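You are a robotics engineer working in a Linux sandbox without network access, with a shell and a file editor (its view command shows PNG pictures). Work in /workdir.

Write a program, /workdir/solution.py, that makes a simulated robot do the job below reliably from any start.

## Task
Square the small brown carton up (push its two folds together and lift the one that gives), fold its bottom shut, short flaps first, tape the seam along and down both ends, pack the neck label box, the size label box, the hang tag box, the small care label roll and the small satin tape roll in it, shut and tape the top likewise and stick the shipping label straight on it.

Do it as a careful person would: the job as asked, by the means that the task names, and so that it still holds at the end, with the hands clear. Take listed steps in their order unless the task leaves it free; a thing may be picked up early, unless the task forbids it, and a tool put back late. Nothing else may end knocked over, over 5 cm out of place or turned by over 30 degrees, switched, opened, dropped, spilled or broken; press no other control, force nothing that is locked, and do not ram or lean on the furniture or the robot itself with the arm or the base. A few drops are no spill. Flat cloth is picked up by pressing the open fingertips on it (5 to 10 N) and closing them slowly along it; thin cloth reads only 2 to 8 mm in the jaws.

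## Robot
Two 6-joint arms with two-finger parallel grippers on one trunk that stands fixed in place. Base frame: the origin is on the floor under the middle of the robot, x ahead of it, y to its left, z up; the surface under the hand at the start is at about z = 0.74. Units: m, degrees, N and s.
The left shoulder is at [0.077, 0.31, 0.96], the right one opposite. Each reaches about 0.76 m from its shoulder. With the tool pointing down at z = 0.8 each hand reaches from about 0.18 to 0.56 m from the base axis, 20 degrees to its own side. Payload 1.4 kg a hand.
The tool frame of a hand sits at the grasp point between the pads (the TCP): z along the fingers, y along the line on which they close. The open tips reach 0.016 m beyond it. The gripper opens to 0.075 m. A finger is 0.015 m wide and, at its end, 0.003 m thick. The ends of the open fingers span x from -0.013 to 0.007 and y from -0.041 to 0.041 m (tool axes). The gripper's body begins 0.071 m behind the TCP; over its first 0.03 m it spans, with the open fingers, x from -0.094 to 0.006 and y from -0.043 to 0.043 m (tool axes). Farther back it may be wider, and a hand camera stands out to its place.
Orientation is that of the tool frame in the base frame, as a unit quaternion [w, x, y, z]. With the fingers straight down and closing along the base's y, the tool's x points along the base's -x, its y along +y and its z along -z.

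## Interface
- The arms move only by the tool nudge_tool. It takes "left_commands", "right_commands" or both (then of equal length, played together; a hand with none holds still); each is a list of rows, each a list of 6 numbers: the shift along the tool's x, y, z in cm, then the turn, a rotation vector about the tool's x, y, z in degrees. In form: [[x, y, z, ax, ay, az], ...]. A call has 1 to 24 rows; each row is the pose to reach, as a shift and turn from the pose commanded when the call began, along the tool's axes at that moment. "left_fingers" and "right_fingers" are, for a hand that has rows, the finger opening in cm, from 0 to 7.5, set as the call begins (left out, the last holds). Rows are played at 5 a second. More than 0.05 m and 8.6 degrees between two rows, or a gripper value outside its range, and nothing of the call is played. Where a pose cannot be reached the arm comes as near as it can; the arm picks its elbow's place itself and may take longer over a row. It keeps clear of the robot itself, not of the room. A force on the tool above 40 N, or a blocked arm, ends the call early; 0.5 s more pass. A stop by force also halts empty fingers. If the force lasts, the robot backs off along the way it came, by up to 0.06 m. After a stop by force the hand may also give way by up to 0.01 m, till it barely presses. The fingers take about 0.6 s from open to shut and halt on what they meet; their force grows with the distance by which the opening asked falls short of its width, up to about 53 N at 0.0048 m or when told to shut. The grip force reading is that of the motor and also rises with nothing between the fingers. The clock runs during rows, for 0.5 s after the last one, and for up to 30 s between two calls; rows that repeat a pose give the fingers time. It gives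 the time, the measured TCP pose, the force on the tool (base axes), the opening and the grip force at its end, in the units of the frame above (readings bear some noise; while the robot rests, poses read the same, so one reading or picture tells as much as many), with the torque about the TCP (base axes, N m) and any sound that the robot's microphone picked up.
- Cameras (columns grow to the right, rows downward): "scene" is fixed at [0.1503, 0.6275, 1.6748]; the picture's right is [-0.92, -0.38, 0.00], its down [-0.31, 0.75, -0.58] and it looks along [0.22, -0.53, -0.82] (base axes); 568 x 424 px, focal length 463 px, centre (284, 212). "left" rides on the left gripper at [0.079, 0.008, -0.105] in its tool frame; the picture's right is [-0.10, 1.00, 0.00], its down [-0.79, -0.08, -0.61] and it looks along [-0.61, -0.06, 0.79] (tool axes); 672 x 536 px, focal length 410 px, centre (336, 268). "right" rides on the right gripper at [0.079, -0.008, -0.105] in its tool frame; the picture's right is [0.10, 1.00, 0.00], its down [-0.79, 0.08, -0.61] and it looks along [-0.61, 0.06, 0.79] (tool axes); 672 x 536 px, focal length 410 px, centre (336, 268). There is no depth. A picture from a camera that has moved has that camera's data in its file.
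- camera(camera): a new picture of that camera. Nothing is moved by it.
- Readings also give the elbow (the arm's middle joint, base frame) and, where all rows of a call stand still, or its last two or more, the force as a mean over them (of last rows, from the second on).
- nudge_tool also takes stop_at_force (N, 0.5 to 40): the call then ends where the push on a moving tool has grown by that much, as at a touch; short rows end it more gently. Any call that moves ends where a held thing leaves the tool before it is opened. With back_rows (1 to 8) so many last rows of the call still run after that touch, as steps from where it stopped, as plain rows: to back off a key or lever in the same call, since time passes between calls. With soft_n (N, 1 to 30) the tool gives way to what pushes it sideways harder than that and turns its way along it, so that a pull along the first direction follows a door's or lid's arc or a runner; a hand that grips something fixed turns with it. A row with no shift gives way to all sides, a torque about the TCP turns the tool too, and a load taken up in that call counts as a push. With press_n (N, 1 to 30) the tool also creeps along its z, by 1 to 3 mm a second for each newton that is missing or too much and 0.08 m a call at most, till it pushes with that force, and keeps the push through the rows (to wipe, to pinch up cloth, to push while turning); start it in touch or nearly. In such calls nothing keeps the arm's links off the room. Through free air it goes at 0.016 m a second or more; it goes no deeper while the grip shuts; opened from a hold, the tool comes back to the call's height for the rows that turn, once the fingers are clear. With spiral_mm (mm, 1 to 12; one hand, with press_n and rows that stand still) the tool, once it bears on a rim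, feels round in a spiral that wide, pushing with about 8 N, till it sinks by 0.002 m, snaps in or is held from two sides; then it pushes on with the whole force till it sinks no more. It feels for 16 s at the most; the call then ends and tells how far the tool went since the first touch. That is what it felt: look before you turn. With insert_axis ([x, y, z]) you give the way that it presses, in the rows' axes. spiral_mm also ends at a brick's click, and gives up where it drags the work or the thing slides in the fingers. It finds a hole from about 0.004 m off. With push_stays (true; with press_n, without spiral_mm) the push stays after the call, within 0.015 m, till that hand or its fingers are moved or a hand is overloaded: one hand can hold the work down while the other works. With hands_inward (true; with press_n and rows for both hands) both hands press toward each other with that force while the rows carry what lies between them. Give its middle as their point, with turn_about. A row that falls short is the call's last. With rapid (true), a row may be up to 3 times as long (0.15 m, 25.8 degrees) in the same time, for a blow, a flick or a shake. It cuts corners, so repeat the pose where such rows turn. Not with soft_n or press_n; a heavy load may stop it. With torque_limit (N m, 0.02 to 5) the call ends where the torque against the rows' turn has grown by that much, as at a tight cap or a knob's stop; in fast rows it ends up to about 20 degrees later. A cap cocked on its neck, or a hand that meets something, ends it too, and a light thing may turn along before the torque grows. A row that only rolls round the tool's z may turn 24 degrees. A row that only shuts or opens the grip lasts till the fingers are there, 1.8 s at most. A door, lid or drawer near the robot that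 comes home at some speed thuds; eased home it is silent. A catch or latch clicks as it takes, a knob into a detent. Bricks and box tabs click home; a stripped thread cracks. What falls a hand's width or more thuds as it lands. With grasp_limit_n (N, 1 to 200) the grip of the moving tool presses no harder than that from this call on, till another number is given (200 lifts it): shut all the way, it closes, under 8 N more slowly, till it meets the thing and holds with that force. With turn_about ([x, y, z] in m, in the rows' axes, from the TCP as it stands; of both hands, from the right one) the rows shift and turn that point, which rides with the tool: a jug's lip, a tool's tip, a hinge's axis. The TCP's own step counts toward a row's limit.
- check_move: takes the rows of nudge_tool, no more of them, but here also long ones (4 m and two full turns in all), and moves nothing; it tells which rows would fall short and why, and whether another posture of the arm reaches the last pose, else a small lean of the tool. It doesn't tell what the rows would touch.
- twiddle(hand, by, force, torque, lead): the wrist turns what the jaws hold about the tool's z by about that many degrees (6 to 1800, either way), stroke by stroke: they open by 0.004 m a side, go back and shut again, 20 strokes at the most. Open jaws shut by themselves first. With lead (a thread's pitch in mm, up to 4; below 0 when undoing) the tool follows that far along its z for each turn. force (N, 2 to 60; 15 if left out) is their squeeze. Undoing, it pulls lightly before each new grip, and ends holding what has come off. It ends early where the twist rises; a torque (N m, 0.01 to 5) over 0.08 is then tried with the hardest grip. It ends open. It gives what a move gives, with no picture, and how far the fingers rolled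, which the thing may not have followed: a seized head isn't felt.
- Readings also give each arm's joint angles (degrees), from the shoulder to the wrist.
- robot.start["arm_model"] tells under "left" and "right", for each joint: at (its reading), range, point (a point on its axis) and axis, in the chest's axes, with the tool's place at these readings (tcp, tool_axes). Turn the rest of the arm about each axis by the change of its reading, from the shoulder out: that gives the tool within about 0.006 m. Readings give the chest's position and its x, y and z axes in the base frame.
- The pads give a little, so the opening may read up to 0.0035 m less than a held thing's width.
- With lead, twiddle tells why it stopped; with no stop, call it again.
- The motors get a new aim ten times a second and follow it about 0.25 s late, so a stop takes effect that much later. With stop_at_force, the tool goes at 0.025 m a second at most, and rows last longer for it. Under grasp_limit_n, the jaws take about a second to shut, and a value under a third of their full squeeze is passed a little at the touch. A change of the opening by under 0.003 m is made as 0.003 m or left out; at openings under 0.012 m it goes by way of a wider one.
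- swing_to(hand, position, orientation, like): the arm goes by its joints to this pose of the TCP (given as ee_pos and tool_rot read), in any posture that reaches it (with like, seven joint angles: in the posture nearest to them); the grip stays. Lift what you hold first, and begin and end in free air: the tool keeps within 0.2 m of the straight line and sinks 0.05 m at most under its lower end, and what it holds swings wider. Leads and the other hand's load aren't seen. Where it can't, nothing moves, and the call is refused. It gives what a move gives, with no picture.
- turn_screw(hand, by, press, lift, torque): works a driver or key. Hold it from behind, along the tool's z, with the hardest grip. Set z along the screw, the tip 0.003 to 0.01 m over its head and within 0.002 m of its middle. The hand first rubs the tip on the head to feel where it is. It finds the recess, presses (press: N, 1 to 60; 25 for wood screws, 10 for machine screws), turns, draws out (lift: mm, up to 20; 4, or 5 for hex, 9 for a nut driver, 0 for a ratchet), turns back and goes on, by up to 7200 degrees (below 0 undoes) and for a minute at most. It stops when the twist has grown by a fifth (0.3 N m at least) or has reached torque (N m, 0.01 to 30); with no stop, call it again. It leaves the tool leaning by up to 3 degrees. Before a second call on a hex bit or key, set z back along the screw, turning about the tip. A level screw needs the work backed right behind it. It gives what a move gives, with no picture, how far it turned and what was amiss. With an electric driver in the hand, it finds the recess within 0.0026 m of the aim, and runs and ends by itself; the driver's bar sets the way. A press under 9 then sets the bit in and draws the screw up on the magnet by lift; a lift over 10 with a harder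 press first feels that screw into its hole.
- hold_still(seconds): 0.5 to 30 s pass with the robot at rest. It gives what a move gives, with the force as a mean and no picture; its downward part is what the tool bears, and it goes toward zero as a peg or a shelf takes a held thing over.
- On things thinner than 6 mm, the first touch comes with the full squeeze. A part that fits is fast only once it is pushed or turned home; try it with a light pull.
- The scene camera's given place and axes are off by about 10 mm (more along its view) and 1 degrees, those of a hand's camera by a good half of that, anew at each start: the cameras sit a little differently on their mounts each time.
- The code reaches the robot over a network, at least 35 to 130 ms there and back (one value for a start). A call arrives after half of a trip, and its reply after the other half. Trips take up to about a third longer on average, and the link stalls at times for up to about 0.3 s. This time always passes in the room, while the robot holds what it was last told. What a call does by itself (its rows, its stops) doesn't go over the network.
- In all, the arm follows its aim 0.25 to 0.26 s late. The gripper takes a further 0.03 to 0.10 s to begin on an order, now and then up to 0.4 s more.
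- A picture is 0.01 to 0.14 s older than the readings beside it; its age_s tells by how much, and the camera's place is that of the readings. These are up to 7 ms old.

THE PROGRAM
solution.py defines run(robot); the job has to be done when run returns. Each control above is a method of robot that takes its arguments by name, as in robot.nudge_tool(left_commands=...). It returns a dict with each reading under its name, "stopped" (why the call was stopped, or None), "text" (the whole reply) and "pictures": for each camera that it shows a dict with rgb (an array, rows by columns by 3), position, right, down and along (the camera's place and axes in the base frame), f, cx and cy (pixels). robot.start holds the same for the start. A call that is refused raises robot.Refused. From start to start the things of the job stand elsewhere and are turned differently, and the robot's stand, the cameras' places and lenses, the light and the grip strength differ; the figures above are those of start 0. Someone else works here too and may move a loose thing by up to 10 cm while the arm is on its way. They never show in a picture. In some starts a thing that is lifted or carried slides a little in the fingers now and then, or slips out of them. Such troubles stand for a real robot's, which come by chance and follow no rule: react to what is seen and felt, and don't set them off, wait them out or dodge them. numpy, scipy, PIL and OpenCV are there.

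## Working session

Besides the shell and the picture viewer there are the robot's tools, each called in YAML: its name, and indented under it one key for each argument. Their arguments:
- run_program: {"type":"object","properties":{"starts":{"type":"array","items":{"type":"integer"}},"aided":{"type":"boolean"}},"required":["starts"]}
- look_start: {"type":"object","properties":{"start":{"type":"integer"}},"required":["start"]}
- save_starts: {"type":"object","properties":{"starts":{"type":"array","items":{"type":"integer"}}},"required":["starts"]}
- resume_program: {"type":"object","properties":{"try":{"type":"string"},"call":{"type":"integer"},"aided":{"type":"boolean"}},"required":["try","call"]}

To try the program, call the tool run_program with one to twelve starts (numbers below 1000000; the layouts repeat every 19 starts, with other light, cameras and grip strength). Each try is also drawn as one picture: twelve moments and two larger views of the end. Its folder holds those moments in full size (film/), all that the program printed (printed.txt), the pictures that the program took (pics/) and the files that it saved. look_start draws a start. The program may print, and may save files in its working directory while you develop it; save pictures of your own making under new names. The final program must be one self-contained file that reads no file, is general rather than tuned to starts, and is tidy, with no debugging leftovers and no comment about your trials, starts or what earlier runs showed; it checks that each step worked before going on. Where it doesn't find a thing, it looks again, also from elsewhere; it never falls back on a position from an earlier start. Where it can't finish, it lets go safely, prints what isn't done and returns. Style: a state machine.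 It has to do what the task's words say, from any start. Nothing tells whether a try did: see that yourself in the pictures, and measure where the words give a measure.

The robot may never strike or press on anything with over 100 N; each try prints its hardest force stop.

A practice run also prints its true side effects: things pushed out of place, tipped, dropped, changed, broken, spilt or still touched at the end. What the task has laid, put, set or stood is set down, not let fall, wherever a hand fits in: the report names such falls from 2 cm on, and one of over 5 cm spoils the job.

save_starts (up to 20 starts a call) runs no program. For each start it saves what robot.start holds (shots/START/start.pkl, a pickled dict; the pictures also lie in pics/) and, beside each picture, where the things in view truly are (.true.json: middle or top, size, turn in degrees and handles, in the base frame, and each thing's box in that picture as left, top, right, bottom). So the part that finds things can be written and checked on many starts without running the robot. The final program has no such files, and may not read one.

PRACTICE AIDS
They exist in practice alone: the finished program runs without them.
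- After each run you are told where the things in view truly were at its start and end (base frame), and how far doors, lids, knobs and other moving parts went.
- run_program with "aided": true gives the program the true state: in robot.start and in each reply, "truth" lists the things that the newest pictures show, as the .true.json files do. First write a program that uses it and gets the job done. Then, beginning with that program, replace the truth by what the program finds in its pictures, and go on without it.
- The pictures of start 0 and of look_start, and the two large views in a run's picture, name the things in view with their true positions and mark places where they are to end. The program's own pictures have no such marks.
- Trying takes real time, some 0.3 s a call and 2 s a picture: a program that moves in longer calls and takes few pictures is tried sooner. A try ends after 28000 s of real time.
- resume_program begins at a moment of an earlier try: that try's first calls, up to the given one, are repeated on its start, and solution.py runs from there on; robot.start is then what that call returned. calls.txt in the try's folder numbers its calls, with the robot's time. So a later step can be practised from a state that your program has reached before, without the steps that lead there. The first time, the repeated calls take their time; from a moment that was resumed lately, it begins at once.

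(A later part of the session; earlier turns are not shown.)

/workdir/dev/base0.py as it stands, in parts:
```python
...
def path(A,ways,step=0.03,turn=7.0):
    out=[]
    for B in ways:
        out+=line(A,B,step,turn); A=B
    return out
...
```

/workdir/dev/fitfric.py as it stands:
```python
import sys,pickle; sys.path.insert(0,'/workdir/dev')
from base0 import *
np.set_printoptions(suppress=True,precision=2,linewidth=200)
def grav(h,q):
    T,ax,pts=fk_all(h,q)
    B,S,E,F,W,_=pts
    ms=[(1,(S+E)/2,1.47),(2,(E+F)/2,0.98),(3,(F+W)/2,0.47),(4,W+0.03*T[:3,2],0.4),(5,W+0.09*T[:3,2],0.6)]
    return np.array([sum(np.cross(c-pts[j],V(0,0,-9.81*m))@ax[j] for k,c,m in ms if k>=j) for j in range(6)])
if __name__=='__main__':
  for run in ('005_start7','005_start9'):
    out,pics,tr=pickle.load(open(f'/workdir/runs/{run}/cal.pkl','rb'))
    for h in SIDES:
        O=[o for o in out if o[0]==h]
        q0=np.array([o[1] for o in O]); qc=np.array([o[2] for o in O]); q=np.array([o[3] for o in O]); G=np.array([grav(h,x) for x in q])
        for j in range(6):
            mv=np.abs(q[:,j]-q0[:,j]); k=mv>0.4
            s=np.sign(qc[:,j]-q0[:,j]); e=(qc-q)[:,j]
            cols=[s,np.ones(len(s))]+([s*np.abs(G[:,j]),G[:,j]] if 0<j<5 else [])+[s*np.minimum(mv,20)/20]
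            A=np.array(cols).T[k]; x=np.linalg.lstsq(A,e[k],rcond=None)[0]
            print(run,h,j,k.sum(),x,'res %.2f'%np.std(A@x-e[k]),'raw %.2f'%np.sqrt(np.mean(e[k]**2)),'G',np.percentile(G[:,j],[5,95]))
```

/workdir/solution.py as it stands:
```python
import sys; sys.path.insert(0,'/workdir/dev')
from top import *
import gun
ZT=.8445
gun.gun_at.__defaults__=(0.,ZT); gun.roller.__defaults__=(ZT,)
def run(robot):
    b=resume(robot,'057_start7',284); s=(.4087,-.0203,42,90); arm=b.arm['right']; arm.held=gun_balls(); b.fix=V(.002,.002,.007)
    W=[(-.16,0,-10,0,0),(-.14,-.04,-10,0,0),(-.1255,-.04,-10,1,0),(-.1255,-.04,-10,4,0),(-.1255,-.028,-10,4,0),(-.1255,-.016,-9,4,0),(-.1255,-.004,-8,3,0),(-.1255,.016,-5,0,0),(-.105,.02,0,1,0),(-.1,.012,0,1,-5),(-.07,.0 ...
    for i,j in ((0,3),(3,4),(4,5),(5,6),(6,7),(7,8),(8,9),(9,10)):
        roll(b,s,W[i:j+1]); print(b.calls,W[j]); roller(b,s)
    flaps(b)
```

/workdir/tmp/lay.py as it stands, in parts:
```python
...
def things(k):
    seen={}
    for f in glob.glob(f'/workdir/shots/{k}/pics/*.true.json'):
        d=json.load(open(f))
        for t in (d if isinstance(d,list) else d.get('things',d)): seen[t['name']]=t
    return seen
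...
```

```bash
cd /workdir; cat dev/ctl.py dev/calfit.py dev/calfit2.py; sed -n 1,20p dev/base0.py
```

```text
"""Exploration controller with calibration and friction feed-forward."""
from base0 import *
np.set_printoptions(suppress=True,precision=4,linewidth=200)
def pert(T,x): return T@pose(Rot.from_rotvec(rad(x[3:6])).as_matrix(),np.asarray(x[:3])/1000)
def grav(h,q):
    T,ax,pts=fk_all(h,q)
    B,S,E,F,W,_=pts
    ms=[(1,(S+E)/2,1.47),(2,(E+F)/2,0.98),(3,(F+W)/2,0.47),(4,W+0.03*T[:3,2],0.4),(5,W+0.09*T[:3,2],0.6)]
    return np.array([sum((c-pts[j])[0]*9.81*m*ax[j][1]-(c-pts[j])[1]*9.81*m*ax[j][0] for k,c,m in ms if k>=j) for j in range(6)])
KP=V(80,80,80,10,10,10)
class Arm:
    def __init__(s,h,cal):
        s.h=h; s.off=np.array(cal['off']); s.mount=np.array(cal['mount'])
        s.B=shift(np.eye(4),V(.35,0,.8))@pert(np.eye(4),np.array(cal['base']))@shift(np.eye(4),-V(.35,0,.8))
        s.dir=np.zeros(6); s.trim=np.zeros(6); s.push=np.zeros(6); s.load=None
    def fk(s,q): return s.B@fk(s.h,q+s.off)
    def ik(s,T):
        q=ik(s.h,inv(s.B)@T); return None if q is None else q-s.off
    def margin(s,T):
        q=s.ik(T)
        return -99 if q is None else min(np.min(q-LO),np.min(HI-q),q[2]-BEND-8)
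    def give(s,q,push):
        w=push.copy()
        if s.load is not None:
            m,c=s.load; f=V(0,0,9.81*m); w+=np.r_[f,np.cross(fk(s.h,q+s.off)[:3,:3]@c,f)]
        return deg(jac(s.h,q+s.off).T@w/KP)
    def band(s,q):
        G=np.abs(grav(s.h,q)); return V(.48,.38+.11*G[1],1.02,.72+.26*G[3],.92,.76)
class Bot:
    def __init__(s,robot,cal,state=None):
        s.robot=robot; s.arm={h:Arm(h,cal[h]) for h in SIDES}; s.truth={}; s.hist=[]
        s.take(robot.start); s.calls=0
        for h,a in s.arm.items():
            a.cmd=s.read[h].copy(); a.aim=s.q[h].copy()
        if state:
            s.calls=state['calls']
            for h,a in s.arm.items(): a.cmd,a.aim,a.dir,a.trim,a.push,a.load=state[h]
            s.q,s.T,s.F,s.M,s.w,s.t=state['meas']
    def mark(s):
        s.calls+=1
        st={h:(a.cmd.copy(),a.aim.copy(),a.dir.copy(),a.trim.copy(),a.push.copy(),a.load) for h,a in s.arm.items()}
        st['calls']=s.calls; st['meas']=(s.q,s.T,s.F,s.M,s.w,s.t); st['truth']=s.truth
        os.makedirs('st',exist_ok=True); pickle.dump(st,open(f'st/{s.calls}.pkl','wb'))
    def goal(s,h): return s.arm[h].fk(s.arm[h].aim)
    def take(s,r):
        if 'truth' in r: s.truth={**s.truth,**{t['name'].replace('small brown carton','c'):t for t in r['truth']}}; s.seen=[t['name'].replace('small brown carton','c') for t in r['truth']]
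        if 'left_ee_pos' not in r:
            if not hasattr(s,'q'): s.read={h:np.eye(4) for h in SIDES}; s.q={h:np.zeros(6) for h in SIDES}
            return
        s.r=r; s.t=r['time_s']
        s.read={h:pose(q2R(r[h+'_tool_rot']),r[h+'_ee_pos']) for h in SIDES}
        s.q={h:np.delete(np.array(r[h+'_joint angles']),2) for h in SIDES}
        s.T={h:s.arm[h].fk(s.q[h]) for h in SIDES}
        s.F={h:np.array(r.get(h+'_mean force',r[h+'_wrist_force'])) for h in SIDES}
        s.M={h:np.array(r[h+'_moment']) for h in SIDES}
        s.w={h:r[h+'_grip_width'] for h in SIDES}
    def swing(s,h,T):
        a=s.arm[h]; q=a.ik(T); N=fk(h,q); q0=s.q[h]
        r=s.robot.swing_to(hand=h,position=[float(v) for v in N[:3,3]],orientation=R2q(N[:3,:3]))
        s.take(r); a.cmd=N; a.aim=s.q[h].copy(); a.dir=np.clip((q-s.q[h])/a.band(q),-1,1); a.trim[:]=0; a.push[:]=0
        if r['stopped']: print('swing stopped',r['stopped'])
        s.mark(); return r
    def play(s,left=None,right=None,lf=None,rf=None,**kw):
        P={h:list(p) for h,p in (('left',left),('right',right)) if p is not None}
        for h,f in (('left',lf),('right',rf)):
            if f is not None and h not in P: P[h]=[s.goal(h)]
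        n=max(len(p) for p in P.values()); Q={}
        for h in P:
            a=s.arm[h]; P[h]+=[P[h][-1]]*(n-len(P[h])); Q[h]=[a.ik(T) for T in P[h]]
            bad=[(i,None if q is None else q.round()) for i,(q,T) in enumerate(zip(Q[h],P[h])) if a.margin(T)<-3]
            if bad: raise RuntimeError(f'{h} unreachable {bad[:2]} of {n}')
        return s.joints(Q,lf,rf,**kw)
    def joints(s,Q,lf=None,rf=None,lp=None,rp=None,**kw):
        N=len(next(iter(Q.values()))); PU={}
        for h in Q:
            p=lp if h=='left' else rp; a=s.arm[h]
            if p is not None and np.ndim(p)==2: PU[h]=[np.r_[v,0,0,0][:6] for v in list(p)+[p[-1]]*(N-len(p))]
            else: p=a.push if p is None else np.r_[p,0,0,0][:6]; PU[h]=[a.push+(p-a.push)*(k+1)/N for k in range(N)]
            a.push=PU[h][-1]
        rows=[]; last={h:(s.arm[h].cmd,s.arm[h].aim,s.arm[h].dir) for h in Q}
        for k in range(len(next(iter(Q.values())))):
            new={}
            for h in Q:
                a=s.arm[h]; q=Q[h][k]; d=np.clip(last[h][2]+(q-last[h][1])/0.08,-1,1)
                new[h]=(fk(h,np.clip(q+a.band(q)*d+a.trim+a.give(q,PU[h][k]),LO+.2,HI-.2)),q,d)
            m=max(math.ceil(max(gap(last[h][0],new[h][0])[0]/.049,gap(last[h][0],new[h][0])[1]/8.5,1e-6)) for h in Q)
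            for i in range(1,m): rows.append({h:(blend(last[h][0],new[h][0],i/m),last[h][1]+(new[h][1]-last[h][1])*i/m,new[h][2]) for h in Q})
            rows.append(new); last=new
        for i in range(0,len(rows),24):
            part=rows[i:i+24]; args={}
            for h in Q:
                I=inv(s.arm[h].cmd)
                args[h+'_commands']=[[float(v) for v in np.r_[(I@r[h][0])[:3,3]*100,deg(rotvec((I@r[h][0])[:3,:3]))]] for r in part]
            if i==0:
                if lf is not None: args['left_fingers']=lf*100
                if rf is not None: args['right_fingers']=rf*100
            r=s.robot.nudge_tool(**args,**kw); s.take(r)
            for h in Q: s.arm[h].cmd,s.arm[h].aim,s.arm[h].dir=part[-1][h]
            extra=[l for l in r['text'].split('\n') if l and not l.startswith(('left_','right_','chest','time_s')) and 'joints allow' not in l and 'stops so far' not in l]
            if extra: print(f'  >{s.calls+1}',extra)
            if r['stopped'] or any('reach' in e for e in extra):
                s.mark()
                for h in Q: s.swing(h,s.T[h])
                r['stopped']=r['stopped'] or 'short'
                return r
            s.mark()
        return r
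    def go(s,left=None,right=None,step=0.03,turn=6.5,**kw):
        a={}
        W={h:[s.goal(h)]+(T if isinstance(T,list) else [T]) for h,T in (('left',left),('right',right)) if T is not None}
        m=max(len(w) for w in W.values())
        for h in W: W[h]+=[W[h][-1]]*(m-len(W[h])); a[h]=[]
        for k in range(1,m):
            n=max(len(line(W[h][k-1],W[h][k],step,turn)) for h in W)
            for h in W: a[h]+=line(W[h][k-1],W[h][k],n=n)
        return s.play(**a,**kw)
    def jgo(s,left=None,right=None,lf=None,rf=None,speed=1.0,**kw):
        G={h:s.arm[h].ik(T) for h,T in (('left',left),('right',right)) if T is not None}
        n=2
        for h,q in G.items():
            if q is None or s.arm[h].margin(s.arm[h].fk(q))<0: raise RuntimeError(f'{h} unreachable {q}')
            X=[fk(h,s.arm[h].aim+(q-s.arm[h].aim)*t) for t in np.linspace(0,1,6)]
            n=max(n,math.ceil(5*max(max(gap(A,B)[0]/.04,gap(A,B)[1]/7.5) for A,B in zip(X,X[1:]))/speed)+1)
        ts=np.minimum(np.arange(1,n+1)/(n-.6),1)
        return s.joints({h:[s.arm[h].aim+(q-s.arm[h].aim)*t for t in ts] for h,q in G.items()},lf,rf,**kw)
    def settle(s,*hands):
        Q={}
        for h in hands:
            a=s.arm[h]; e=a.aim-s.q[h]; flip=(e*a.dir<0)&(abs(e)>.15); same=(e*a.dir>=0)&(abs(e)>.1)
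            a.trim=a.trim+e*same; a.dir=np.where(flip,np.sign(e),a.dir); Q[h]=[a.aim]
        s.joints(Q)
    def pic(s,cam):
        r=s.robot.camera(camera=cam); s.take(r); p=r['pictures'][cam]
        T0=pose(np.column_stack([p['right'],p['down'],p['along']]),p['position'])
        if cam!='scene': T0=pert(s.arm[cam].fk(s.q[cam])@inv(fk(cam,s.q[cam]))@T0,s.arm[cam].mount)
        p['T']=T0; s.mark(); pickle.dump((cam,T0,p['f'],s.T,{k:s.truth[k] for k in getattr(s,'seen',[])}),open(f'st/pic{s.calls}.pkl','wb')); return p
    def wait(s,t=0.5):
        r=s.robot.hold_still(seconds=t); s.take(r); s.mark(); return r
    def show(s,tag='',hands=SIDES):
        for h in hands:
            G=s.goal(h)
            print(f'#{s.calls} {tag} t={s.t} {h[0]} p={s.T[h][:3,3].round(3)} err={((s.T[h]-G)[:3,3]*1000).round(1)} dq={(s.q[h]-s.arm[h].aim).round(1)} F={s.F[h].round(1)} M={s.M[h].round(2)} w={s.w[h]}')
    def carton(s,tag='',cams=('scene',)):
        seen={} if cams else {k:s.truth[k] for k in s.seen}
        for c in cams:
            s.pic(c); seen.update({k:s.truth[k] for k in s.seen})
        c=seen.get('c')
        ab=lambda k:''.join(w[0] for w in k.split()[1:3])
        print(f'#{s.calls} {tag} t={s.t}',c and (c['centre'],c['yaw'],c['tilt']),' '.join(f"{ab(k)}={t['now']:.1f}" for k,t in sorted(seen.items()) if 'now' in t))
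CAL7={'left':dict(off=[0.33,-0.23,0.56,4.54,1.49,-3.31],mount=[3.43,-7.72,-9.17,-0.5,0.07,-0.25],base=[18.73,-3.23,-2.3,0.83,-1.19,-0.21]),
      'right':dict(off=[0.09,-0.27,0.3,-0.82,0.42,0.1],mount=[2.09,2.66,1.55,-0.48,-0.42,-0.53],base=[-1.67,-1.22,1.97,-0.17,-0.53,0.0])}
def tip(R,p): return pose(R,p-R[:,2]*.017-R[:,0]*.001)
def resume(robot,run,call,cal=CAL7):
    st=pickle.load(open(f'/workdir/runs/{run}/st/{call}.pkl','rb')); b=Bot(robot,cal,st); b.truth={**st['truth'],**b.truth}; return b
def view(b,h,target,direction,dist,v=130,near=None,mm=5):
    """reachable tool pose whose camera sees target at row v from the given direction"""
    a=b.arm[h]; best=None; d=unit(direction); q0=a.aim if near is None else near
    for vv in (v,v-50,v+50):
      ray=CAMR[h]@unit(V(0,(vv-268)/410.,1)); F=frame(ray,EX)
      for spin in range(0,360,10):
        R=rot(d,spin)@frame(d,V(.3,.2,1))@F.T; T=look(h,target,R,dist,v=vv)
        m=a.margin(T)
        if m<mm or T[2,3]<.83: continue
        c=np.abs(a.ik(T)-q0).max()-2*min(m,20)+abs(vv-v)*.5
        if best is None or c<best[0]: best=(c,T)
    return None if best is None else best[1]
import sys,pickle,cv2; sys.path.insert(0,'/workdir/dev')
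from base0 import *
from fitfric import grav
from scipy.optimize import least_squares
from scipy import ndimage as ni
np.set_printoptions(suppress=True,precision=2,linewidth=200)
def contour_pts(rgb):
    f=cv2.GaussianBlur(rgb.astype(np.float32),(0,0),0.8)
    c=f[...,0]-f[...,2]; n=c/(f.sum(2)+30); g=(f[...,0]-f[...,1])/(c+1e-3)
    m=((n>0.05)&(c>12)&(g>0.05)&(g<0.65)).astype(np.uint8)
    m=cv2.morphologyEx(m,cv2.MORPH_OPEN,np.ones((3,3),np.uint8))
    k,lab,st,_=cv2.connectedComponentsWithStats(m); m=(lab==1+np.argmax(st[1:,4])).astype(np.uint8)
    cs=max(cv2.findContours(m,cv2.RETR_EXTERNAL,cv2.CHAIN_APPROX_NONE)[0],key=len)[:,0].astype(float)
    t=np.roll(cs,-4,0)-np.roll(cs,4,0); t/=np.linalg.norm(t,axis=1)[:,None]+1e-9; nn=np.c_[-t[:,1],t[:,0]]
    s=np.arange(-6,6.01,.25); P=cs[:,None]+s[None,:,None]*nn[:,None]
    pr=ni.map_coordinates(c,[P[...,1],P[...,0]],order=1); pr=np.maximum(pr,0)*2+np.minimum(pr,0)*0.5
    d=-(pr[:,4:]-pr[:,:-4]); j=d.argmax(1)+2
    pts=P[np.arange(len(P)),j]
    out=cs+5*nn; o=np.stack([ni.map_coordinates(f[...,i],[out[:,1],out[:,0]],order=1) for i in range(3)],1)
    finger=(o.max(1)<90)&(np.abs(o[:,2]-o[:,0])<14)&(cs[:,1]>175)
    ok=(cs.min(1)>4)&(cs[:,0]<667)&~finger
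    return pts[ok][::4],nn[ok][::4]
def segs(d):
    s1,s2,bl,bs,al,ar=d
    z=lambda a: 0.7465+(min(a,.04)+.11)/.15*.0055
    S=[]
    for g in(1,-1):
        pl=[(al,0),(al,.0465),(-.11+s1,.0465),(-.11+s1,bs),(.04-s1,bs),(.04-s1,.0465),(.04+s2,.0505),(.04+s2,bl),(.26-s2,bl),(.26-s2,.0505),(ar,.0505),(ar,0)]
        pl=[(a,g*b,z(a)) for a,b in pl]; S+=list(zip(pl,pl[1:]))
    return np.array(S)
def camT(p): return pose(np.column_stack([p['right'],p['down'],p['along']]),p['position'])
def resid(Tc,C,S,pts,nn,f):
    X=(S.reshape(-1,3)@C[:3,:3].T+C[:3,3]-Tc[:3,3])@Tc[:3,:3]
    U=(X[:,:2]/X[:,2:]*f+V(336,268)).reshape(-1,2,2)
    A=U[:,0];D=U[:,1]-A; L=np.linalg.norm(D,axis=1); D=D/L[:,None]
    r=pts[:,None]-A[None]; t=(r*D).sum(2); e=r[...,0]*D[:,1]-r[...,1]*D[:,0]
    dist=np.hypot(e,t-np.clip(t,0,L))+60*(np.abs(nn@D.T)>.6)
    j=dist.argmin(1); return e[np.arange(len(pts)),j]
def pert(T,x): return T@pose(Rot.from_rotvec(rad(x[3:6])).as_matrix(),x[:3]/1000)
if __name__=='__main__':
  ALL={}
  for run in sys.argv[1:]:
    out,pics,tr=pickle.load(open(f'/workdir/runs/{run}/cal.pkl','rb'))
    T={t['name']:t for t in tr}; c=T['small brown carton']; bw=np.array(T['small brown carton back wall']['pivot'])
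    yaw=deg(math.atan2(*(bw-np.array(c['centre']))[1::-1]))
    C=pose(rot(EZ,yaw),c['centre'][:2]+[0]); d0=V(.002,.003,.127,.122,-.11,.26)
    R=[]
    for h,q,m,p in pics:
        pts,nn=contour_pts(p['rgb']); T0=camT(p); x=np.zeros(6)
        for sc in (20,6,2,0.7):
            x=least_squares(lambda x:np.r_[resid(pert(T0,x),C,segs(d0),pts,nn,p['f']),x/V(10,10,10,4,4,4)*sc],x,loss='cauchy',f_scale=sc).x
        e=resid(pert(T0,x),C,segs(d0),pts,nn,p['f'])
        R.append(dict(h=h,q=q,m=m,T0=T0,x=x,pts=pts,nn=nn,f=p['f']))
        print(h,len(pts),'inl %.2f'%np.mean(abs(e)<1.5),x,q)
    ALL[run]=(C,R)
  pickle.dump(ALL,open('/workdir/tmp/calfit.pkl','wb'))
from calfit import *
ALL=pickle.load(open('/workdir/tmp/calfit.pkl','rb'))
d0=V(.0028,.0026,.127,.1233,-.1105,.261)
def gn(fun,x,scales,prior,it=4,eps=1e-3):
    for sc in scales:
        for _ in range(it):
            r=fun(x); J=np.array([(fun(x+eps*e)-r)/eps for e in np.eye(len(x))]).T
            J=np.clip(J,-50,50); w=1/(1+(r/sc)**2)**2
            H=J.T@(J*w[:,None])/(sc*.5)**2; g=J.T@(w*r)/(sc*.5)**2
            x=x-np.linalg.solve(H+np.diag(1/prior**2),g+x/prior**2)
    return x,H,r
D=[]
for run,(C,R) in ALL.items():
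  out=pickle.load(open(f'/workdir/runs/{run}/cal.pkl','rb'))[0]
  for h in SIDES:
    RR=[r for r in R if r['h']==h]; xm=np.median([r['x'] for r in RR],0)
    for r in RR:
        o=[o for o in out if o[0]==h and np.array_equal(o[3],r['q'])][0]
        r['dir']=np.sign(o[3]-o[1]); r['G']=grav(h,r['q'])
        best=None
        for x0 in (r['x'],xm):
            x,H,e=gn(lambda x:resid(pert(r['T0'],x),C,segs(d0),r['pts'],r['nn'],r['f']),x0,(20,6,2,1),V(30,30,30,8,8,8))
            k=np.mean(abs(e)<1)
            if best is None or k>best[0]: best=(k,x,H,np.median(abs(e)))
        r['k'],r['x'],r['H'],r['med']=best
    print(run,h,[round(r['k'],2) for r in RR],np.median([r['med'] for r in RR]))
    D.append((run,h,[r for r in RR if r['k']>.75]))
pickle.dump(D,open('/workdir/tmp/calfit2.pkl','wb'))
"""Exploration library."""
import math, pickle, os
import numpy as np
from scipy.spatial.transform import Rotation as Rot
rad, deg = np.radians, np.degrees
EX, EY, EZ = np.eye(3)
def V(*a): return np.array(a, float)
def unit(v): v=np.asarray(v,float); return v/np.linalg.norm(v)
def rot(axis, angle): return Rot.from_rotvec(unit(axis)*rad(angle)).as_matrix()
def rotvec(R): return Rot.from_matrix(R).as_rotvec()
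def pose(R, p):
    T=np.eye(4); T[:3,:3]=R; T[:3,3]=p; return T
def inv(T): return pose(T[:3,:3].T, -T[:3,:3].T@T[:3,3])
def frame(z, x):
    z=unit(z); x=unit(np.asarray(x,float)-np.dot(x,z)*z); return np.column_stack([x,np.cross(z,x),z])
def q2R(q): return Rot.from_quat([q[1],q[2],q[3],q[0]]).as_matrix()
def R2q(R):
    q=Rot.from_matrix(R).as_quat(); return [float(q[3]),float(q[0]),float(q[1]),float(q[2])]
def down(yaw=0, pitch=0, roll=0):
    """tool down; yaw about z; pitch>0 leans the tips away (along yaw direction); roll>0 leans tips to the left"""
```

```bash
cd /workdir; for r in 014 019 021 037 051 052; do echo "=== $r"; cat runs/${r}_start7/solution.py; done
```

```text
=== 014
import sys; sys.path.insert(0,'/workdir/dev')
from steps import *
def run(robot):
    b=resume(robot,'013_start7',44)
    C=flat(b); P=at(C); yaw=b.truth['c']['yaw']+90; A=C[:3,0]
    def arc(t):
        lean=np.interp(t,[7,30,70,130],[-8,0,12,30]); low=np.interp(t,[2,7,30,70],[.008,.006,.010,.016])
        return tip(down(yaw,0,lean),P(.11+.15*math.cos(rad(t))+np.interp(t,[7,30,70,130],[.006,.005,.004,.012]),0,.0035+.15*math.sin(rad(t))-low))
    b.play(right=[arc(t) for t in np.arange(100,113,3.)],left=[b.goal('left')],rp=-A*2,lp=A*2); b.show(); b.carton(cams=())
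    b.play(right=[arc(t) for t in np.arange(112,40,-4.)],rp=A*0); b.carton(cams=())
    b.go(left=shift(b.goal('left'),V(0,.1,.06)),right=shift(b.goal('right'),V(0,-.05,.05)),lp=A*0); b.carton(cams=())
    b.jgo(left=pose(down(0,15),V(.36,.33,.95)))
    for top in (125,135,145):
        th=b.truth['c left wall']['now']; C=flat(b); P=at(C); yaw=b.truth['c']['yaw']+90; A=C[:3,0]
        def on(t,z=0): return tip(down(yaw,20,15),P(.07+.15*math.cos(rad(t)),0,.007+.15*math.sin(rad(t))+z))
        b.go(right=[shift(b.goal('right'),V(0,0,max(0,.93-b.goal('right')[2,3]))),on(th,.03),on(th)])
        ts=np.arange(top,th,-4.)[::-1]
        b.play(right=[on(th)]*2,rp=V(0,0,-2)-A*2)
        b.play(right=[on(t) for t in ts],rp=V(0,0,-4)-A*1); b.show(f'top{top}',['right']); b.carton(cams=())
        b.play(right=[on(t) for t in np.arange(top,top-45,-4.)],rp=V(0,0,0)); b.carton(cams=())
        b.go(right=on(top-48,.04)); b.carton(cams=()); b.wait(3); b.carton(cams=())
    b.wait(20); b.carton()
=== 019
import sys; sys.path.insert(0,'/workdir/dev')
from steps import *
def run(robot):
    b=resume(robot,'014_start7',47)
    b.jgo(left=view(b,'left',V(.38,-.03,.86),V(.15,-.9,-.45),.45,v=200),right=tip(down(20,30),V(.36,-.25,.96)))
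    stand(b)
=== 021
import sys; sys.path.insert(0,'/workdir/dev')
from steps import *
def run(robot):
    b=resume(robot,'019_start7',58)
    s=standing(b); P=pinches(s); print(s)
    travel(b,{**things(b),**lump(s)},**{h:shift(P[h],V(0,0,.045)) for h in SIDES},lf=.04,rf=.04); b.carton('above',())
    grab(b,s); b.show('grab'); b.carton('grab',('scene',))
    for top,psi,back in ((135,-30,65),(155,-50,80),(168,-62,90)):
        shear(b,[s,(.40,.02,0,90),(.40,.02,psi,top)]); b.show(top); b.carton(top,())
        shear(b,[(.40,.02,psi,top),(.40,.02,0,back)]); b.carton('back',())
        loose(b); b.carton('loose',()); b.wait(3); b.carton('later',())
        s=standing(b)
        if top<168: grab(b,s)
    b.go(**{h:shift(b.goal(h),V(0,0,.04)) for h in SIDES}); b.carton('end',('scene','left','right'))
=== 037
import sys; sys.path.insert(0,'/workdir/dev')
from gun import *
def run(robot):
    b=resume(robot,'036_start7',112); b.pic('scene'); s=standing(b); arm=b.arm['right']
    boxes={**things(b),**lump(s,.185)}; boxes.pop('red tape gun',None)
    for Y,Z,th in ((-.15,-.05,-25),(-.1255,0,-15),(-.05,.012,10),(.05,.012,30),(.1255,0,55),(.1255,-.05,60)):
        T=gun_at(s,Y,Z,th); print(Y,Z,th,arm.margin(T),arm.ik(T),T[:3,3])
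    take_gun(b,pose(rot(EZ,11),V(.435,-.449,.769)),boxes)
    travel(b,boxes,right=gun_at(s,-.16,-.03,-20),speed=.7); b.wait(.5); b.show('hang',['right']); lag(b,['right']); b.pic('scene'); b.pic('left'); b.pic('right')
    print(b.truth.get('red tape gun'),(b.T['right']@inv(GRIP))[:3,3])
=== 051
import sys; sys.path.insert(0,'/workdir/dev')
from gun import *
def run(robot):
    b=resume(robot,'046_start7',161); arm=b.arm['right']; arm.held=gun_balls(); arm.load=(.45,V(.062,-.01,0)); b.fix=V(.002,.002,.007)
    s=V(.407,-.017,46,90); B={**things(b),**lump(s,.181)}; B.pop('red tape gun')
    G2=pose(rot(EZ,55),V(.43,-.48,.769)); T=G2@GRIP; print(arm.margin(T))
    travel(b,B,right=shift(T,EZ*.06)); b.go(right=shift(T,EZ*.003),step=.01); arm.load=None; b.play(right=[T]*2); b.play(right=[T]*3,rf=.05); b.go(right=shift(T,EZ*.07)); arm.held=None
    B['gun']=(G2,V(.155,.063,.03)); s1=V(.39,.01,0,90); P=lambda q,**k:{h:cage(h,q,**k) for h in SIDES}; n=lambda q:rot(EZ,q[2])@unit(V(1,-1,0))
    print([[round(b.arm[h].margin(P(q,**k)[h])) for h in SIDES] for q in (s,s1) for k in ({},dict(out=.015,up=.04))])
    travel(b,B,**P(s,out=.015,up=.04),lf=.05,rf=.05); b.go(**{h:[P(s,out=.015)[h],P(s)[h]] for h in SIDES},step=.012)
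    b.play(**{h:[P(s)[h]]*2 for h in SIDES},lp=n(s)*2.5,rp=-n(s)*2.5); flaps(b,'caged'); lag(b)
    W=[s+(s1-s)*t for t in np.linspace(0,1,11)[1:]]
    b.play(**{h:[P(q)[h] for q in W] for h in SIDES},lp=[n(q)*2.5 for q in W],rp=[-n(q)*2.5 for q in W]); flaps(b,'turned'); lag(b)
    b.go(**{h:[P(s1,out=.015)[h],P(s1,out=.015,up=.04)[h]] for h in SIDES},lp=[EZ*0],rp=[EZ*0],step=.015); b.pic('scene'); flaps(b,'free')
    s=standing(b) if not os.environ.get('DRY') else s1; print(s); B.update(lump(s,.181)); z0=.846; z1=.814; n=rot(EZ,s[2])@EY
    Q=lambda z,r,out=0:{h:spit(h,s,z,r,out=out) for h in SIDES}
    print([[round(b.arm[h].margin(Q(z,r)[h])) for h in SIDES] for z,r in ((z0,0),(.89,0),(.89,90),(.89,175),(z1,160))])
    travel(b,B,**Q(z0,0,.02),lf=0,rf=0); b.go(**Q(z0,0),step=.007)
    b.play(**{h:[Q(z0,0)[h]]*3 for h in SIDES},lp=-n*13,rp=n*13); flaps(b,'squeezed')
    def through(W): b.play(**{h:[Q(*w)[h] for w in W] for h in SIDES}); flaps(b,str(W[-1])); lag(b)
    through([(z,0) for z in np.linspace(z0,.89,5)[1:]])
    for r0 in (0,55,110): through([(.89,r) for r in np.linspace(r0,r0+55,9)[1:]])
    through([(z,165) for z in np.linspace(.89,z1,9)[1:]])
    b.go(**Q(z1+.005,160,.025),lp=[EZ*0],rp=[EZ*0],step=.01); b.pic('scene'); flaps(b,'free')
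=== 052
import sys; sys.path.insert(0,'/workdir/dev')
from pack import *
def run(robot):
    b=resume(robot,'051_start7',183); s=V(.395,.0095,-5,90); B=things(b); B['red tape gun']=(pose(rot(EZ,55),V(.43,-.48,.769)),V(.155,.063,.03))
    travel(b,{**B,**open_boxes(s)},right=pose(down(0,20),V(.36,-.36,.98)),left=pose(down(0,20),V(.36,.3,.95)))
    pack_one(b,s,'hang tag box',46,.076,.018,0,B)
    pack_one(b,s,'neck label box',-3,-.013,.029,0,B)
    pack_one(b,s,'small satin tape roll',46,.076,0,.036,B)
    pack_one(b,s,'small care label roll',6,.014,0,.036,B)
    pack_one(b,s,'size label box',-6,-.062,0,.034,B); b.pic('scene')
```

```bash
cd /workdir; for r in 013 046 053 057 058 059; do echo "=== $r"; cat runs/${r}_start7/solution.py; done; sed -n 20,134p dev/base0.py | grep -n "CAM" ; cat start0/pics/000_left.json; cat tmp/lay.py
```

```text
=== 013
import sys; sys.path.insert(0,'/workdir/dev')
from steps import *
def run(robot):
    b=Bot(robot,CAL7)
    for h in SIDES: b.swing(h,shift(b.T[h],V(0,0,.005)))
    move_good(b,'left','neck label box',(.27,.42),-10)
    move_good(b,'left','small care label roll',(.46,.42),0)
    b.truth['hang tag box']
    move_good(b,'left','hang tag box',(.54,.33),-30)
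    drag(b,flat(b),pose(rot(EZ,-90),V(.42,0,TZ))); b.carton()
    square(b); b.carton()
=== 046
import sys; sys.path.insert(0,'/workdir/dev')
from gun import *
def run(robot):
    b=resume(robot,'045_start7',154); s=(.411,-.018,45,90); arm=b.arm['right']; arm.held=gun_balls(); arm.load=(.45,V(.062,-.01,0)); b.fix=V(.002,.002,.007)
    W=[(.10,.012,54,0,-5),(.112,.012,54,0,-3),(.130,.004,54,0,0),(.130,-.010,54,0,0),(.1255,-.010,54,-4.5,-1),(.1255,-.05,54,-4.5,0),(.1255,-.05,54,0,0),(.145,-.05,54,0,0),(.17,.05,20,0,0)]
    B={**things(b),**lump(s,.181)}; B.pop('red tape gun')
    for i,j in ((0,3),(3,4),(4,5),(5,8)):
        roll(b,s,W[i:j+1],step=.007); flaps(b,str(W[j])); roller(b,s)
    b.go(left=shift(b.goal('left'),EZ*.02),lp=[EZ*0])
    travel(b,B,left=view(b,'left',local(s,0,.11,.04),rot(EZ,45)@V(0,-.85,-.5),.26),right=gun_at(s,-.2,.06,0),lf=.075); b.pic('left')
=== 053
import sys; sys.path.insert(0,'/workdir/dev')
from pack import *
def run(robot):
    b=resume(robot,'051_start7',168-1); s=V(.407,-.017,46,90); B={**things(b),**lump(s,.181)}; B['red tape gun']=(pose(rot(EZ,55),V(.43,-.48,.769)),V(.155,.063,.03))
    c=V(.667,-.318,.815)
    for d,dist in ((V(.85,0,-.3),.17),(V(.5,0,-.85),.17),(V(.6,.6,-.25),.2)):
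        T=view(b,'right',c-V(.02,0,.0),d,dist,v=160)
        if T is None: print('no view',d); continue
        travel(b,B,right=T,rf=.075); b.pic('right')
    T=view(b,'right',V(.74,0,.84),V(.8,.45,-.3),.26,v=160); travel(b,B,right=T); b.pic('right')
=== 057
import sys; sys.path.insert(0,'/workdir/dev')
from top import *
import gun
ZT=.8445
gun.gun_at.__defaults__=(0.,ZT); gun.roller.__defaults__=(ZT,)
def run(robot):
    b=resume(robot,'054_start7',255); arm=b.arm['right']
    for k in list(b.truth):
        if 'box' in k or 'roll' in k: b.truth.pop(k)
    B={k:v for k,v in things(b).items() if 'box' not in k and 'roll' not in k and 'gun' not in k}; B['gun']=(pose(rot(EZ,57),V(.439,-.479,.769)),V(.155,.063,.03))
    if os.environ.get('DRY'): b.take=lambda r,t=b.take:t({k:v for k,v in r.items() if k!='truth'})
    s=close2(b,upright(b),B); print(s); B.update(lump(s,.105)); B.pop('gun')
    G=pose(rot(EZ,57),V(.439,-.479,.769)); T=G@GRIP
    travel(b,{**B,'gun':(G,V(.155,.063,.03))},right=shift(T,EZ*.07),rf=.05); b.go(right=T,step=.015); b.play(right=[T]*4,rf=0); b.show('grip',['right'])
    arm.held=gun_balls(); arm.load=(.45,V(.062,-.01,0)); b.fix=V(.002,.002,.007); b.go(right=shift(T,EZ*.07),step=.015)
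    W=[(-.16,0,-10,0,0),(-.14,-.05,-10,0,0),(-.1255,-.05,-10,1,0),(-.1255,-.05,-10,4,0),(-.1255,-.004,-8,3,0),(-.1255,.016,-5,0,0),(-.105,.02,0,1,0),(-.1,.012,0,1,-5),(-.03,.012,5,1,-5)]
    travel(b,B,right=shift(gun_at(s,*W[0][:3]),b.fix))
    for i,j in ((0,3),(3,5),(5,8)):
        roll(b,s,W[i:j+1]); flaps(b,str(W[j])); roller(b,s)
    b.go(left=shift(b.goal('left'),EZ*.02),lp=[EZ*0]); flaps(b,'let go')
    W=[(-.03,.012,5,1,-5),(.03,.012,20,0,-5),(.07,.012,54,0,-5),(.10,.012,54,0,-5),(.112,.012,54,0,-3),(.130,.004,54,0,0),(.130,-.010,54,0,0),(.1255,-.010,54,-4.5,-1),(.1255,-.058,54,-4.5,0),(.1255,-.058,54,0,0),(.15,-.058,54,0,0),(.17,.05,20,0,0)]
    H=anchor(b,s,W[:-1],z0=ZT)
    travel(b,B,left=shift(H,EZ*.02),lf=0); b.go(left=H,step=.008); b.play(left=[H]*2,lp=-EZ*13); flaps(b,'anchor'); lag(b,['left'])
    for i,j in ((0,3),(3,7),(7,8),(8,11)):
        roll(b,s,W[i:j+1],step=.007); flaps(b,str(W[j])); roller(b,s)
    b.go(left=shift(H,EZ*.02),lp=[EZ*0])
    travel(b,B,left=view(b,'left',local(s,0,.11,0,ZT),rot(EZ,43)@V(0,-.7,-.7),.28),right=gun_at(s,-.2,.08,0),lf=.075); b.pic('left')
    T=pose(rot(EZ,55),V(.43,-.48,.769))@GRIP
    travel(b,B,right=shift(T,EZ*.06)); b.go(right=shift(T,EZ*.003),step=.01); arm.load=None; b.play(right=[T]*2); b.play(right=[T]*3,rf=.05); b.go(right=shift(T,EZ*.07)); arm.held=None
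    B['gun']=(T@inv(GRIP),V(.155,.063,.03))
    travel(b,B,right=view(b,'right',V(.67,-.318,.815),V(.6,0,-.8),.25),rf=.075); b.pic('right'); print(b.truth['shipping label'])
=== 058
import sys; sys.path.insert(0,'/workdir/dev')
from label import *
def run(robot):
    b=resume(robot,'057_start7',307); s=(.41,-.02,42,90); arm=b.arm['right']
    B={k:v for k,v in things(b).items() if 'box' not in k and 'roll' not in k and 'label' not in k}; B['feeder']=things(b)['feeder']; B.update(lump(s,.105))
    lab=lambda tag:print('#',b.calls,tag,b.truth['shipping label'],'shipping label' in b.seen,b.w)
    travel(b,B,left=view(b,'left',V(.6,-.3,.82),V(.6,-.62,-.35),.42)); 
    travel(b,B,right=view(b,'right',local(s,0,-.11,-.01,ZT),rot(EZ,42)@V(.25,.7,-.65),.24)); b.pic('right')
    c=V(.667,-.318,.815); G=pinch_label(c,2,-30,1); back=-rot(EZ,2)@EX
    travel(b,B,right=shift(G,back*.045),rf=.03); b.pic('right'); b.go(right=G,step=.01); b.pic('right'); lab('in'); lag(b,['right'])
    b.play(right=[G]*4,rf=0); b.pic('right'); lab('pinched')
    b.go(right=shift(G,back*.04+EZ*.02),step=.01); b.pic('right'); b.pic('left'); lab('pulled')
    b.go(right=shift(G,back*.09+EZ*.06),step=.01); b.pic('right'); b.pic('left'); lab('off')
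    P=lambda up:lay_label(s,.038,-30,1,28,up)
    H=lambda Y,up=0:tip(down(s[2]-90,40),local(s,.038,Y,up,ZT))
    travel(b,B,right=P(.04),left=H(.06,.06),lf=0); b.pic('right'); b.pic('left'); lab('above')
    b.go(right=P(-.008),step=.01); b.pic('left'); lab('down')
    b.go(left=[H(.035,.02),H(.035)],step=.01); b.play(left=[H(.035)]*2,lp=-EZ*5); b.go(left=H(.01),step=.008); b.pic('right'); lab('pressed')
    b.play(right=[P(-.008)]*3,rf=.015); b.go(right=shift(P(0),rot(EZ,42)@V(-.012,-.035,0)),step=.008); b.pic('right'); lab('left')
    b.go(right=shift(P(.04),rot(EZ,42)@V(-.06,-.07,0))); b.go(left=H(-.045),step=.01); b.go(left=H(-.045,.04),lp=[EZ*0]); b.pic('left'); b.pic('scene'); lab('wiped')
=== 059
import sys; sys.path.insert(0,'/workdir/dev')
from top import *
import gun
ZT=.8445
gun.gun_at.__defaults__=(0.,ZT); gun.roller.__defaults__=(ZT,)
def run(robot):
    b=resume(robot,'057_start7',284); s=(.4087,-.0203,42,90); arm=b.arm['right']; arm.held=gun_balls(); b.fix=V(.002,.002,.007)
    W=[(-.16,0,-10,0,0),(-.14,-.04,-10,0,0),(-.1255,-.04,-10,1,0),(-.1255,-.04,-10,4,0),(-.1255,-.028,-10,4,0),(-.1255,-.016,-9,4,0),(-.1255,-.004,-8,3,0),(-.1255,.016,-5,0,0),(-.105,.02,0,1,0),(-.1,.012,0,1,-5),(-.07,.012,5,1,-5)]
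    for i,j in ((0,3),(3,4),(4,5),(5,6),(6,7),(7,8),(8,9),(9,10)):
        roll(b,s,W[i:j+1]); print(b.calls,W[j]); roller(b,s)
    flaps(b)
110:CAMP={'left':V(0.079,0.008,-0.105),'right':V(0.079,-0.008,-0.105)}
111:CAMR={'left':frame(V(-.61,-.06,.79),V(-.10,1,0)),'right':frame(V(-.61,.06,.79),V(.10,1,0))}
114:    c=np.asarray(target)-dist*(R@CAMR[h]@ray)
115:    return pose(R,c-R@CAMP[h])
{"position": [0.263, 0.5056, 1.057], "right": [0.08, 0.9966, 0.0198], "down": [0.7825, -0.0751, 0.6181], "along": [0.6175, -0.0339, -0.7858], "f": 410.2, "cx": 336.0, "cy": 268.0, "age_s": 0.037}import sys; sys.path.insert(0,'/workdir/dev')
from ctl import *
import json,glob,cv2
def things(k):
    seen={}
    for f in glob.glob(f'/workdir/shots/{k}/pics/*.true.json'):
        d=json.load(open(f))
        for t in (d if isinstance(d,list) else d.get('things',d)): seen[t['name']]=t
    return seen
if __name__=='__main__':
  tiles=[]
  S=330
  for k in range(19):
    st=pickle.load(open(f'shots/{k}/start.pkl','rb')); p=st['pictures']['scene']
    X,Y=np.meshgrid(np.arange(.95,-.05,-1/S),np.arange(.62,-.75,-1/S),indexing='ij')
    P=np.stack([X,Y,X*0+.745],-1)-np.array(p['position']); z=P@np.array(p['along'])
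    im=cv2.remap(np.ascontiguousarray(p['rgb'][...,::-1]),(p['cx']+p['f']*(P@np.array(p['right']))/z).astype('f4'),(p['cy']+p['f']*(P@np.array(p['down']))/z).astype('f4'),cv2.INTER_LINEAR)
    px=lambda x,y:(int((.62-y)*S),int((.95-x)*S))
    for n,t in things(k).items():
        if 'size' in t and 'centre' in t:
            sx,sy=t['size'][:2]; a=(-sx/2,sx/2); b=(-sy/2,sy/2)
            if n=='small brown carton': a=(-.11,.26); b=(-.127,.127)
            R=rot(EZ,t['yaw']); pts=[px(*(V(*t['centre'])+R@V(u,v,0))[:2]) for u,v in ((a[0],b[0]),(a[1],b[0]),(a[1],b[1]),(a[0],b[1]))]
            cv2.polylines(im,[np.array(pts)],True,(0,255,255),1)
    for y in (.3,-.3):
        cv2.circle(im,px(.06,y),4,(0,0,255),-1); cv2.circle(im,px(.06,y),int(.5*S),(0,0,255),1)
    cv2.putText(im,str(k),(5,25),0,.9,(0,255,0),2); tiles.append(im)
  tiles.append(tiles[0]*0)
  cv2.imwrite('tmp/m.png',np.vstack([np.hstack(tiles[i:i+4]) for i in range(0,20,4)]))
```

View /workdir/start0/pics/000_scene.png

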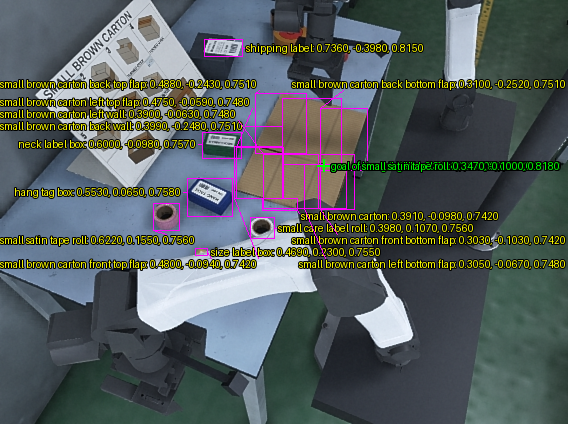

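```bash
cd /workdir; python tmp/lay.py; python - <<'E'
import sys; sys.path.insert(0,'tmp')
from lay import *
import collections
S=collections.defaultdict(set)
for k in range(19):
    T=things(k); o=[]
    for n,t in T.items():
        if 'size' in t: S[n].add(tuple(t['size'])+((t['centre'][2],) if 'centre' in t else ()))
    st=pickle.load(open(f'shots/{k}/start.pkl','rb'))
    f=lambda n:(lambda t:'   -   ' if t is None or 'centre' not in t else '%4d,%4d,%4d'%(t['centre'][0]*1000,t['centre'][1]*1000,t['yaw']))(T.get(n))
    print(k,'|'.join(f(n) for n in ('small brown carton','red tape gun','shipping label','neck label box','size label box','hang tag box','small care label roll','small satin tape roll')),st['left_ee_pos'],st['right_ee_pos'],st['pictures']['left']['f'],st['pictures']['left']['rgb'].shape[:2])
for n,v in S.items(): print(n,v)
print(things(7).keys())
print([ (k,things(k).get('leaflet')) for k in range(0,19,6)])
E
```

```text
0  391, -98, -87|   -   | 736,-398, -77| 600, -98,  15| 469, 230,  -1| 553,  65,  -7| 398, 107,  32| 622, 155, -75 [0.343, 0.5009, 0.9528] [0.3437, -0.1928, 0.9529] 410.2 (536, 672)
1  260,-195,-116|   -   | 194,-531,-156| 318,  24,  42| 423, 100,   9| 432,-310,-178| 555,-107, -15| 511,-240, -67 [0.2733, -0.0033, 0.9563] [0.2827, -0.4049, 0.9525] 410.2 (536, 672)
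2  458,  11,-100|   -   | 703,-262, -77| 515, 242,  44| 348, 349,-109| 474, 443, 141| 388, 227,-144| 627, 275, -70 [0.3692, 0.3086, 0.9536] [0.2696, -0.0313, 0.9533] 410.2 (536, 672)
3  420, -15, -90|   -   | 583,-345, -90| 300, 376,-133| 315, 215,  57| 492, 145,  -1| 595, 227, 124| 611, -19, -65 [0.2452, 0.4801, 1.0158] [0.2585, -0.0854, 1.0024] 410.2 (536, 672)
4  296, 101, -68|   -   | 551,-241,-111|   -   | 303, 369,-107| 455, 343,-160| 424, 496,  71| 554, 179,   5 [0.3246, 0.3409, 0.9526] [0.2709, 0.0032, 0.9552] 410.2 (536, 672)
5  444,-130, -74|   -   | 627,-404,-117| 505, 100,  74| 597,  41, -98| 528, 247,   2| 397,  94, -67| 359, 185,-109 [0.2813, 0.4413, 1.0115] [0.2974, -0.1514, 1.0061] 410.2 (536, 672)
6  339,   8,-123|   -   | 502,-223, -92| 410, 203, -78| 212, 432, -60| 427, 453, -14| 389, 331, -14| 252, 277, 135 [0.2827, 0.28, 1.0103] [0.27, -0.0089, 0.9556] 410.2 (536, 672)
7  335,  -4, -87|   -   | 667,-318, -88| 322, 181, -19| 365, 431,-167| 584,   2, -90| 416, 265, -94| 654, 303, -13 [0.3431, 0.1973, 0.9535] [0.2664, -0.0417, 0.9542] 410.2 (536, 672)
8  472, -66, -94|   -   | 786,-368, -92| 448, 207, -88| 697, 232, 112| 726, -75,  53| 528, 102, 179| 640,  57,  59 [0.2691, 0.4567, 0.9514] [0.3049, -0.1325, 0.9534] 410.2 (536, 672)
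9  348,  54, -92|   -   | 646,-269, -98| 330, 415,-146| 580, 444,-122| 463, 244, 116| 346, 282, -72| 451, 374,-168 [0.271, 0.2913, 0.9527] [0.2694, -0.0043, 0.9547] 410.2 (536, 672)
10  367, -33, -82|   -   | 597,-297, -93| 343, 209,  81| 221, 184, -72| 524, 115,-171|   -   | 487, 372,  29 [0.3497, 0.1859, 0.9524] [0.2673, -0.0421, 0.9543] 410.2 (536, 672)
11  417, -82, -86| 382,-491, -11| 599,-407,-103| 559, 243,  61| 266, 254,-112| 353, 115,  98| 385, 277, 178| 517, 112,  46 [0.2974, 0.1496, 1.0042] [0.2687, -0.4545, 1.0147] 410.2 (536, 672)
12  323,   5, -71|   -   | 514,-287, -72| 346, 199, 178| 284, 325,   1| 265, 418, 157| 530, 146,  29| 440, 352,-160 [0.3549, 0.2888, 0.9529] [0.2696, -0.0392, 0.9979] 410.2 (536, 672)
13    -   |   -   | 698,-251,-104| 485, 262, 143| 506, 419, 114| 628, 239, 171| 674,  95,-109| 366, 339,  92 [0.2705, 0.577, 0.9534] [0.2698, -0.0285, 0.953] 410.2 (536, 672)
14  399,   6, -87|   -   | 671,-231,-107| 381, 353, 173| 625, 164,-144| 655,  45,  31| 618, 350, -60| 444, 221,-117 [0.3239, 0.2302, 1.0164] [0.2604, -0.0773, 0.9841] 410.2 (536, 672)
15  461,  53,-103|   -   | 673,-211,-105| 448, 319, -94| 476, 480,  13| 326, 325,  -5| 556, 227, -81| 567, 353, -72 [0.3555, 0.3571, 0.9531] [0.2693, -0.0003, 0.9547] 410.2 (536, 672)
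16  468, -25, -83|   -   | 652,-319, -63| 498, 177,-170| 685, 249, 117| 341, 269,  54| 387, 146, -14| 656, 108,   9 [0.3309, 0.2203, 0.9769] [0.3222, -0.0853, 0.9536] 410.2 (536, 672)
17  385,   5, -64|   -   | 522,-364,-112| 358, 337,-123| 224, 212,-110| 329, 198, -53| 574, 100,-126| 436, 224, -14 [0.342, 0.1899, 0.9523] [0.2664, -0.0614, 0.9747] 410.2 (536, 672)
18  331,   2, -96|   -   | 507,-265, -68| 385, 380, 164| 411, 230, 143| 237, 204, -70| 559, 418,-103| 525, 324, 172 [0.2083, 0.5142, 0.9785] [0.2694, -0.0089, 0.9545] 410.2 (536, 672)
small brown carton {(0.22, 0.101, 0.004, 0.742)}
neck label box {(0.09, 0.05, 0.034, 0.757)}
small brown carton inside {(0.208, 0.138)}
size label box {(0.075, 0.045, 0.03, 0.755)}
hang tag box {(0.095, 0.052, 0.036, 0.758)}
small care label roll {(0.055, 0.056, 0.032, 0.756)}
small satin tape roll {(0.055, 0.056, 0.032, 0.756)}
shipping label {(0.064, 0.1, 0.0, 0.815)}
label feeder {(0.12, 0.118, 0.075, 0.777)}
red tape gun {(0.307, 0.125, 0.058, 0.769)}
dict_keys(['small brown carton', 'neck label box', 'small brown carton inside', 'size label box', 'hang tag box', 'small care label roll', 'small satin tape roll', 'shipping label', 'small brown carton front bottom flap', 'small brown carton left bottom flap', 'small brown carton left wall', 'small brown carton back bottom flap', 'small brown carton back wall', 'small brown carton left top flap', 'small brown carton front top flap', 'small brown carton back top flap'])
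[(0, None), (6, None), (12, None), (18, None)]
```

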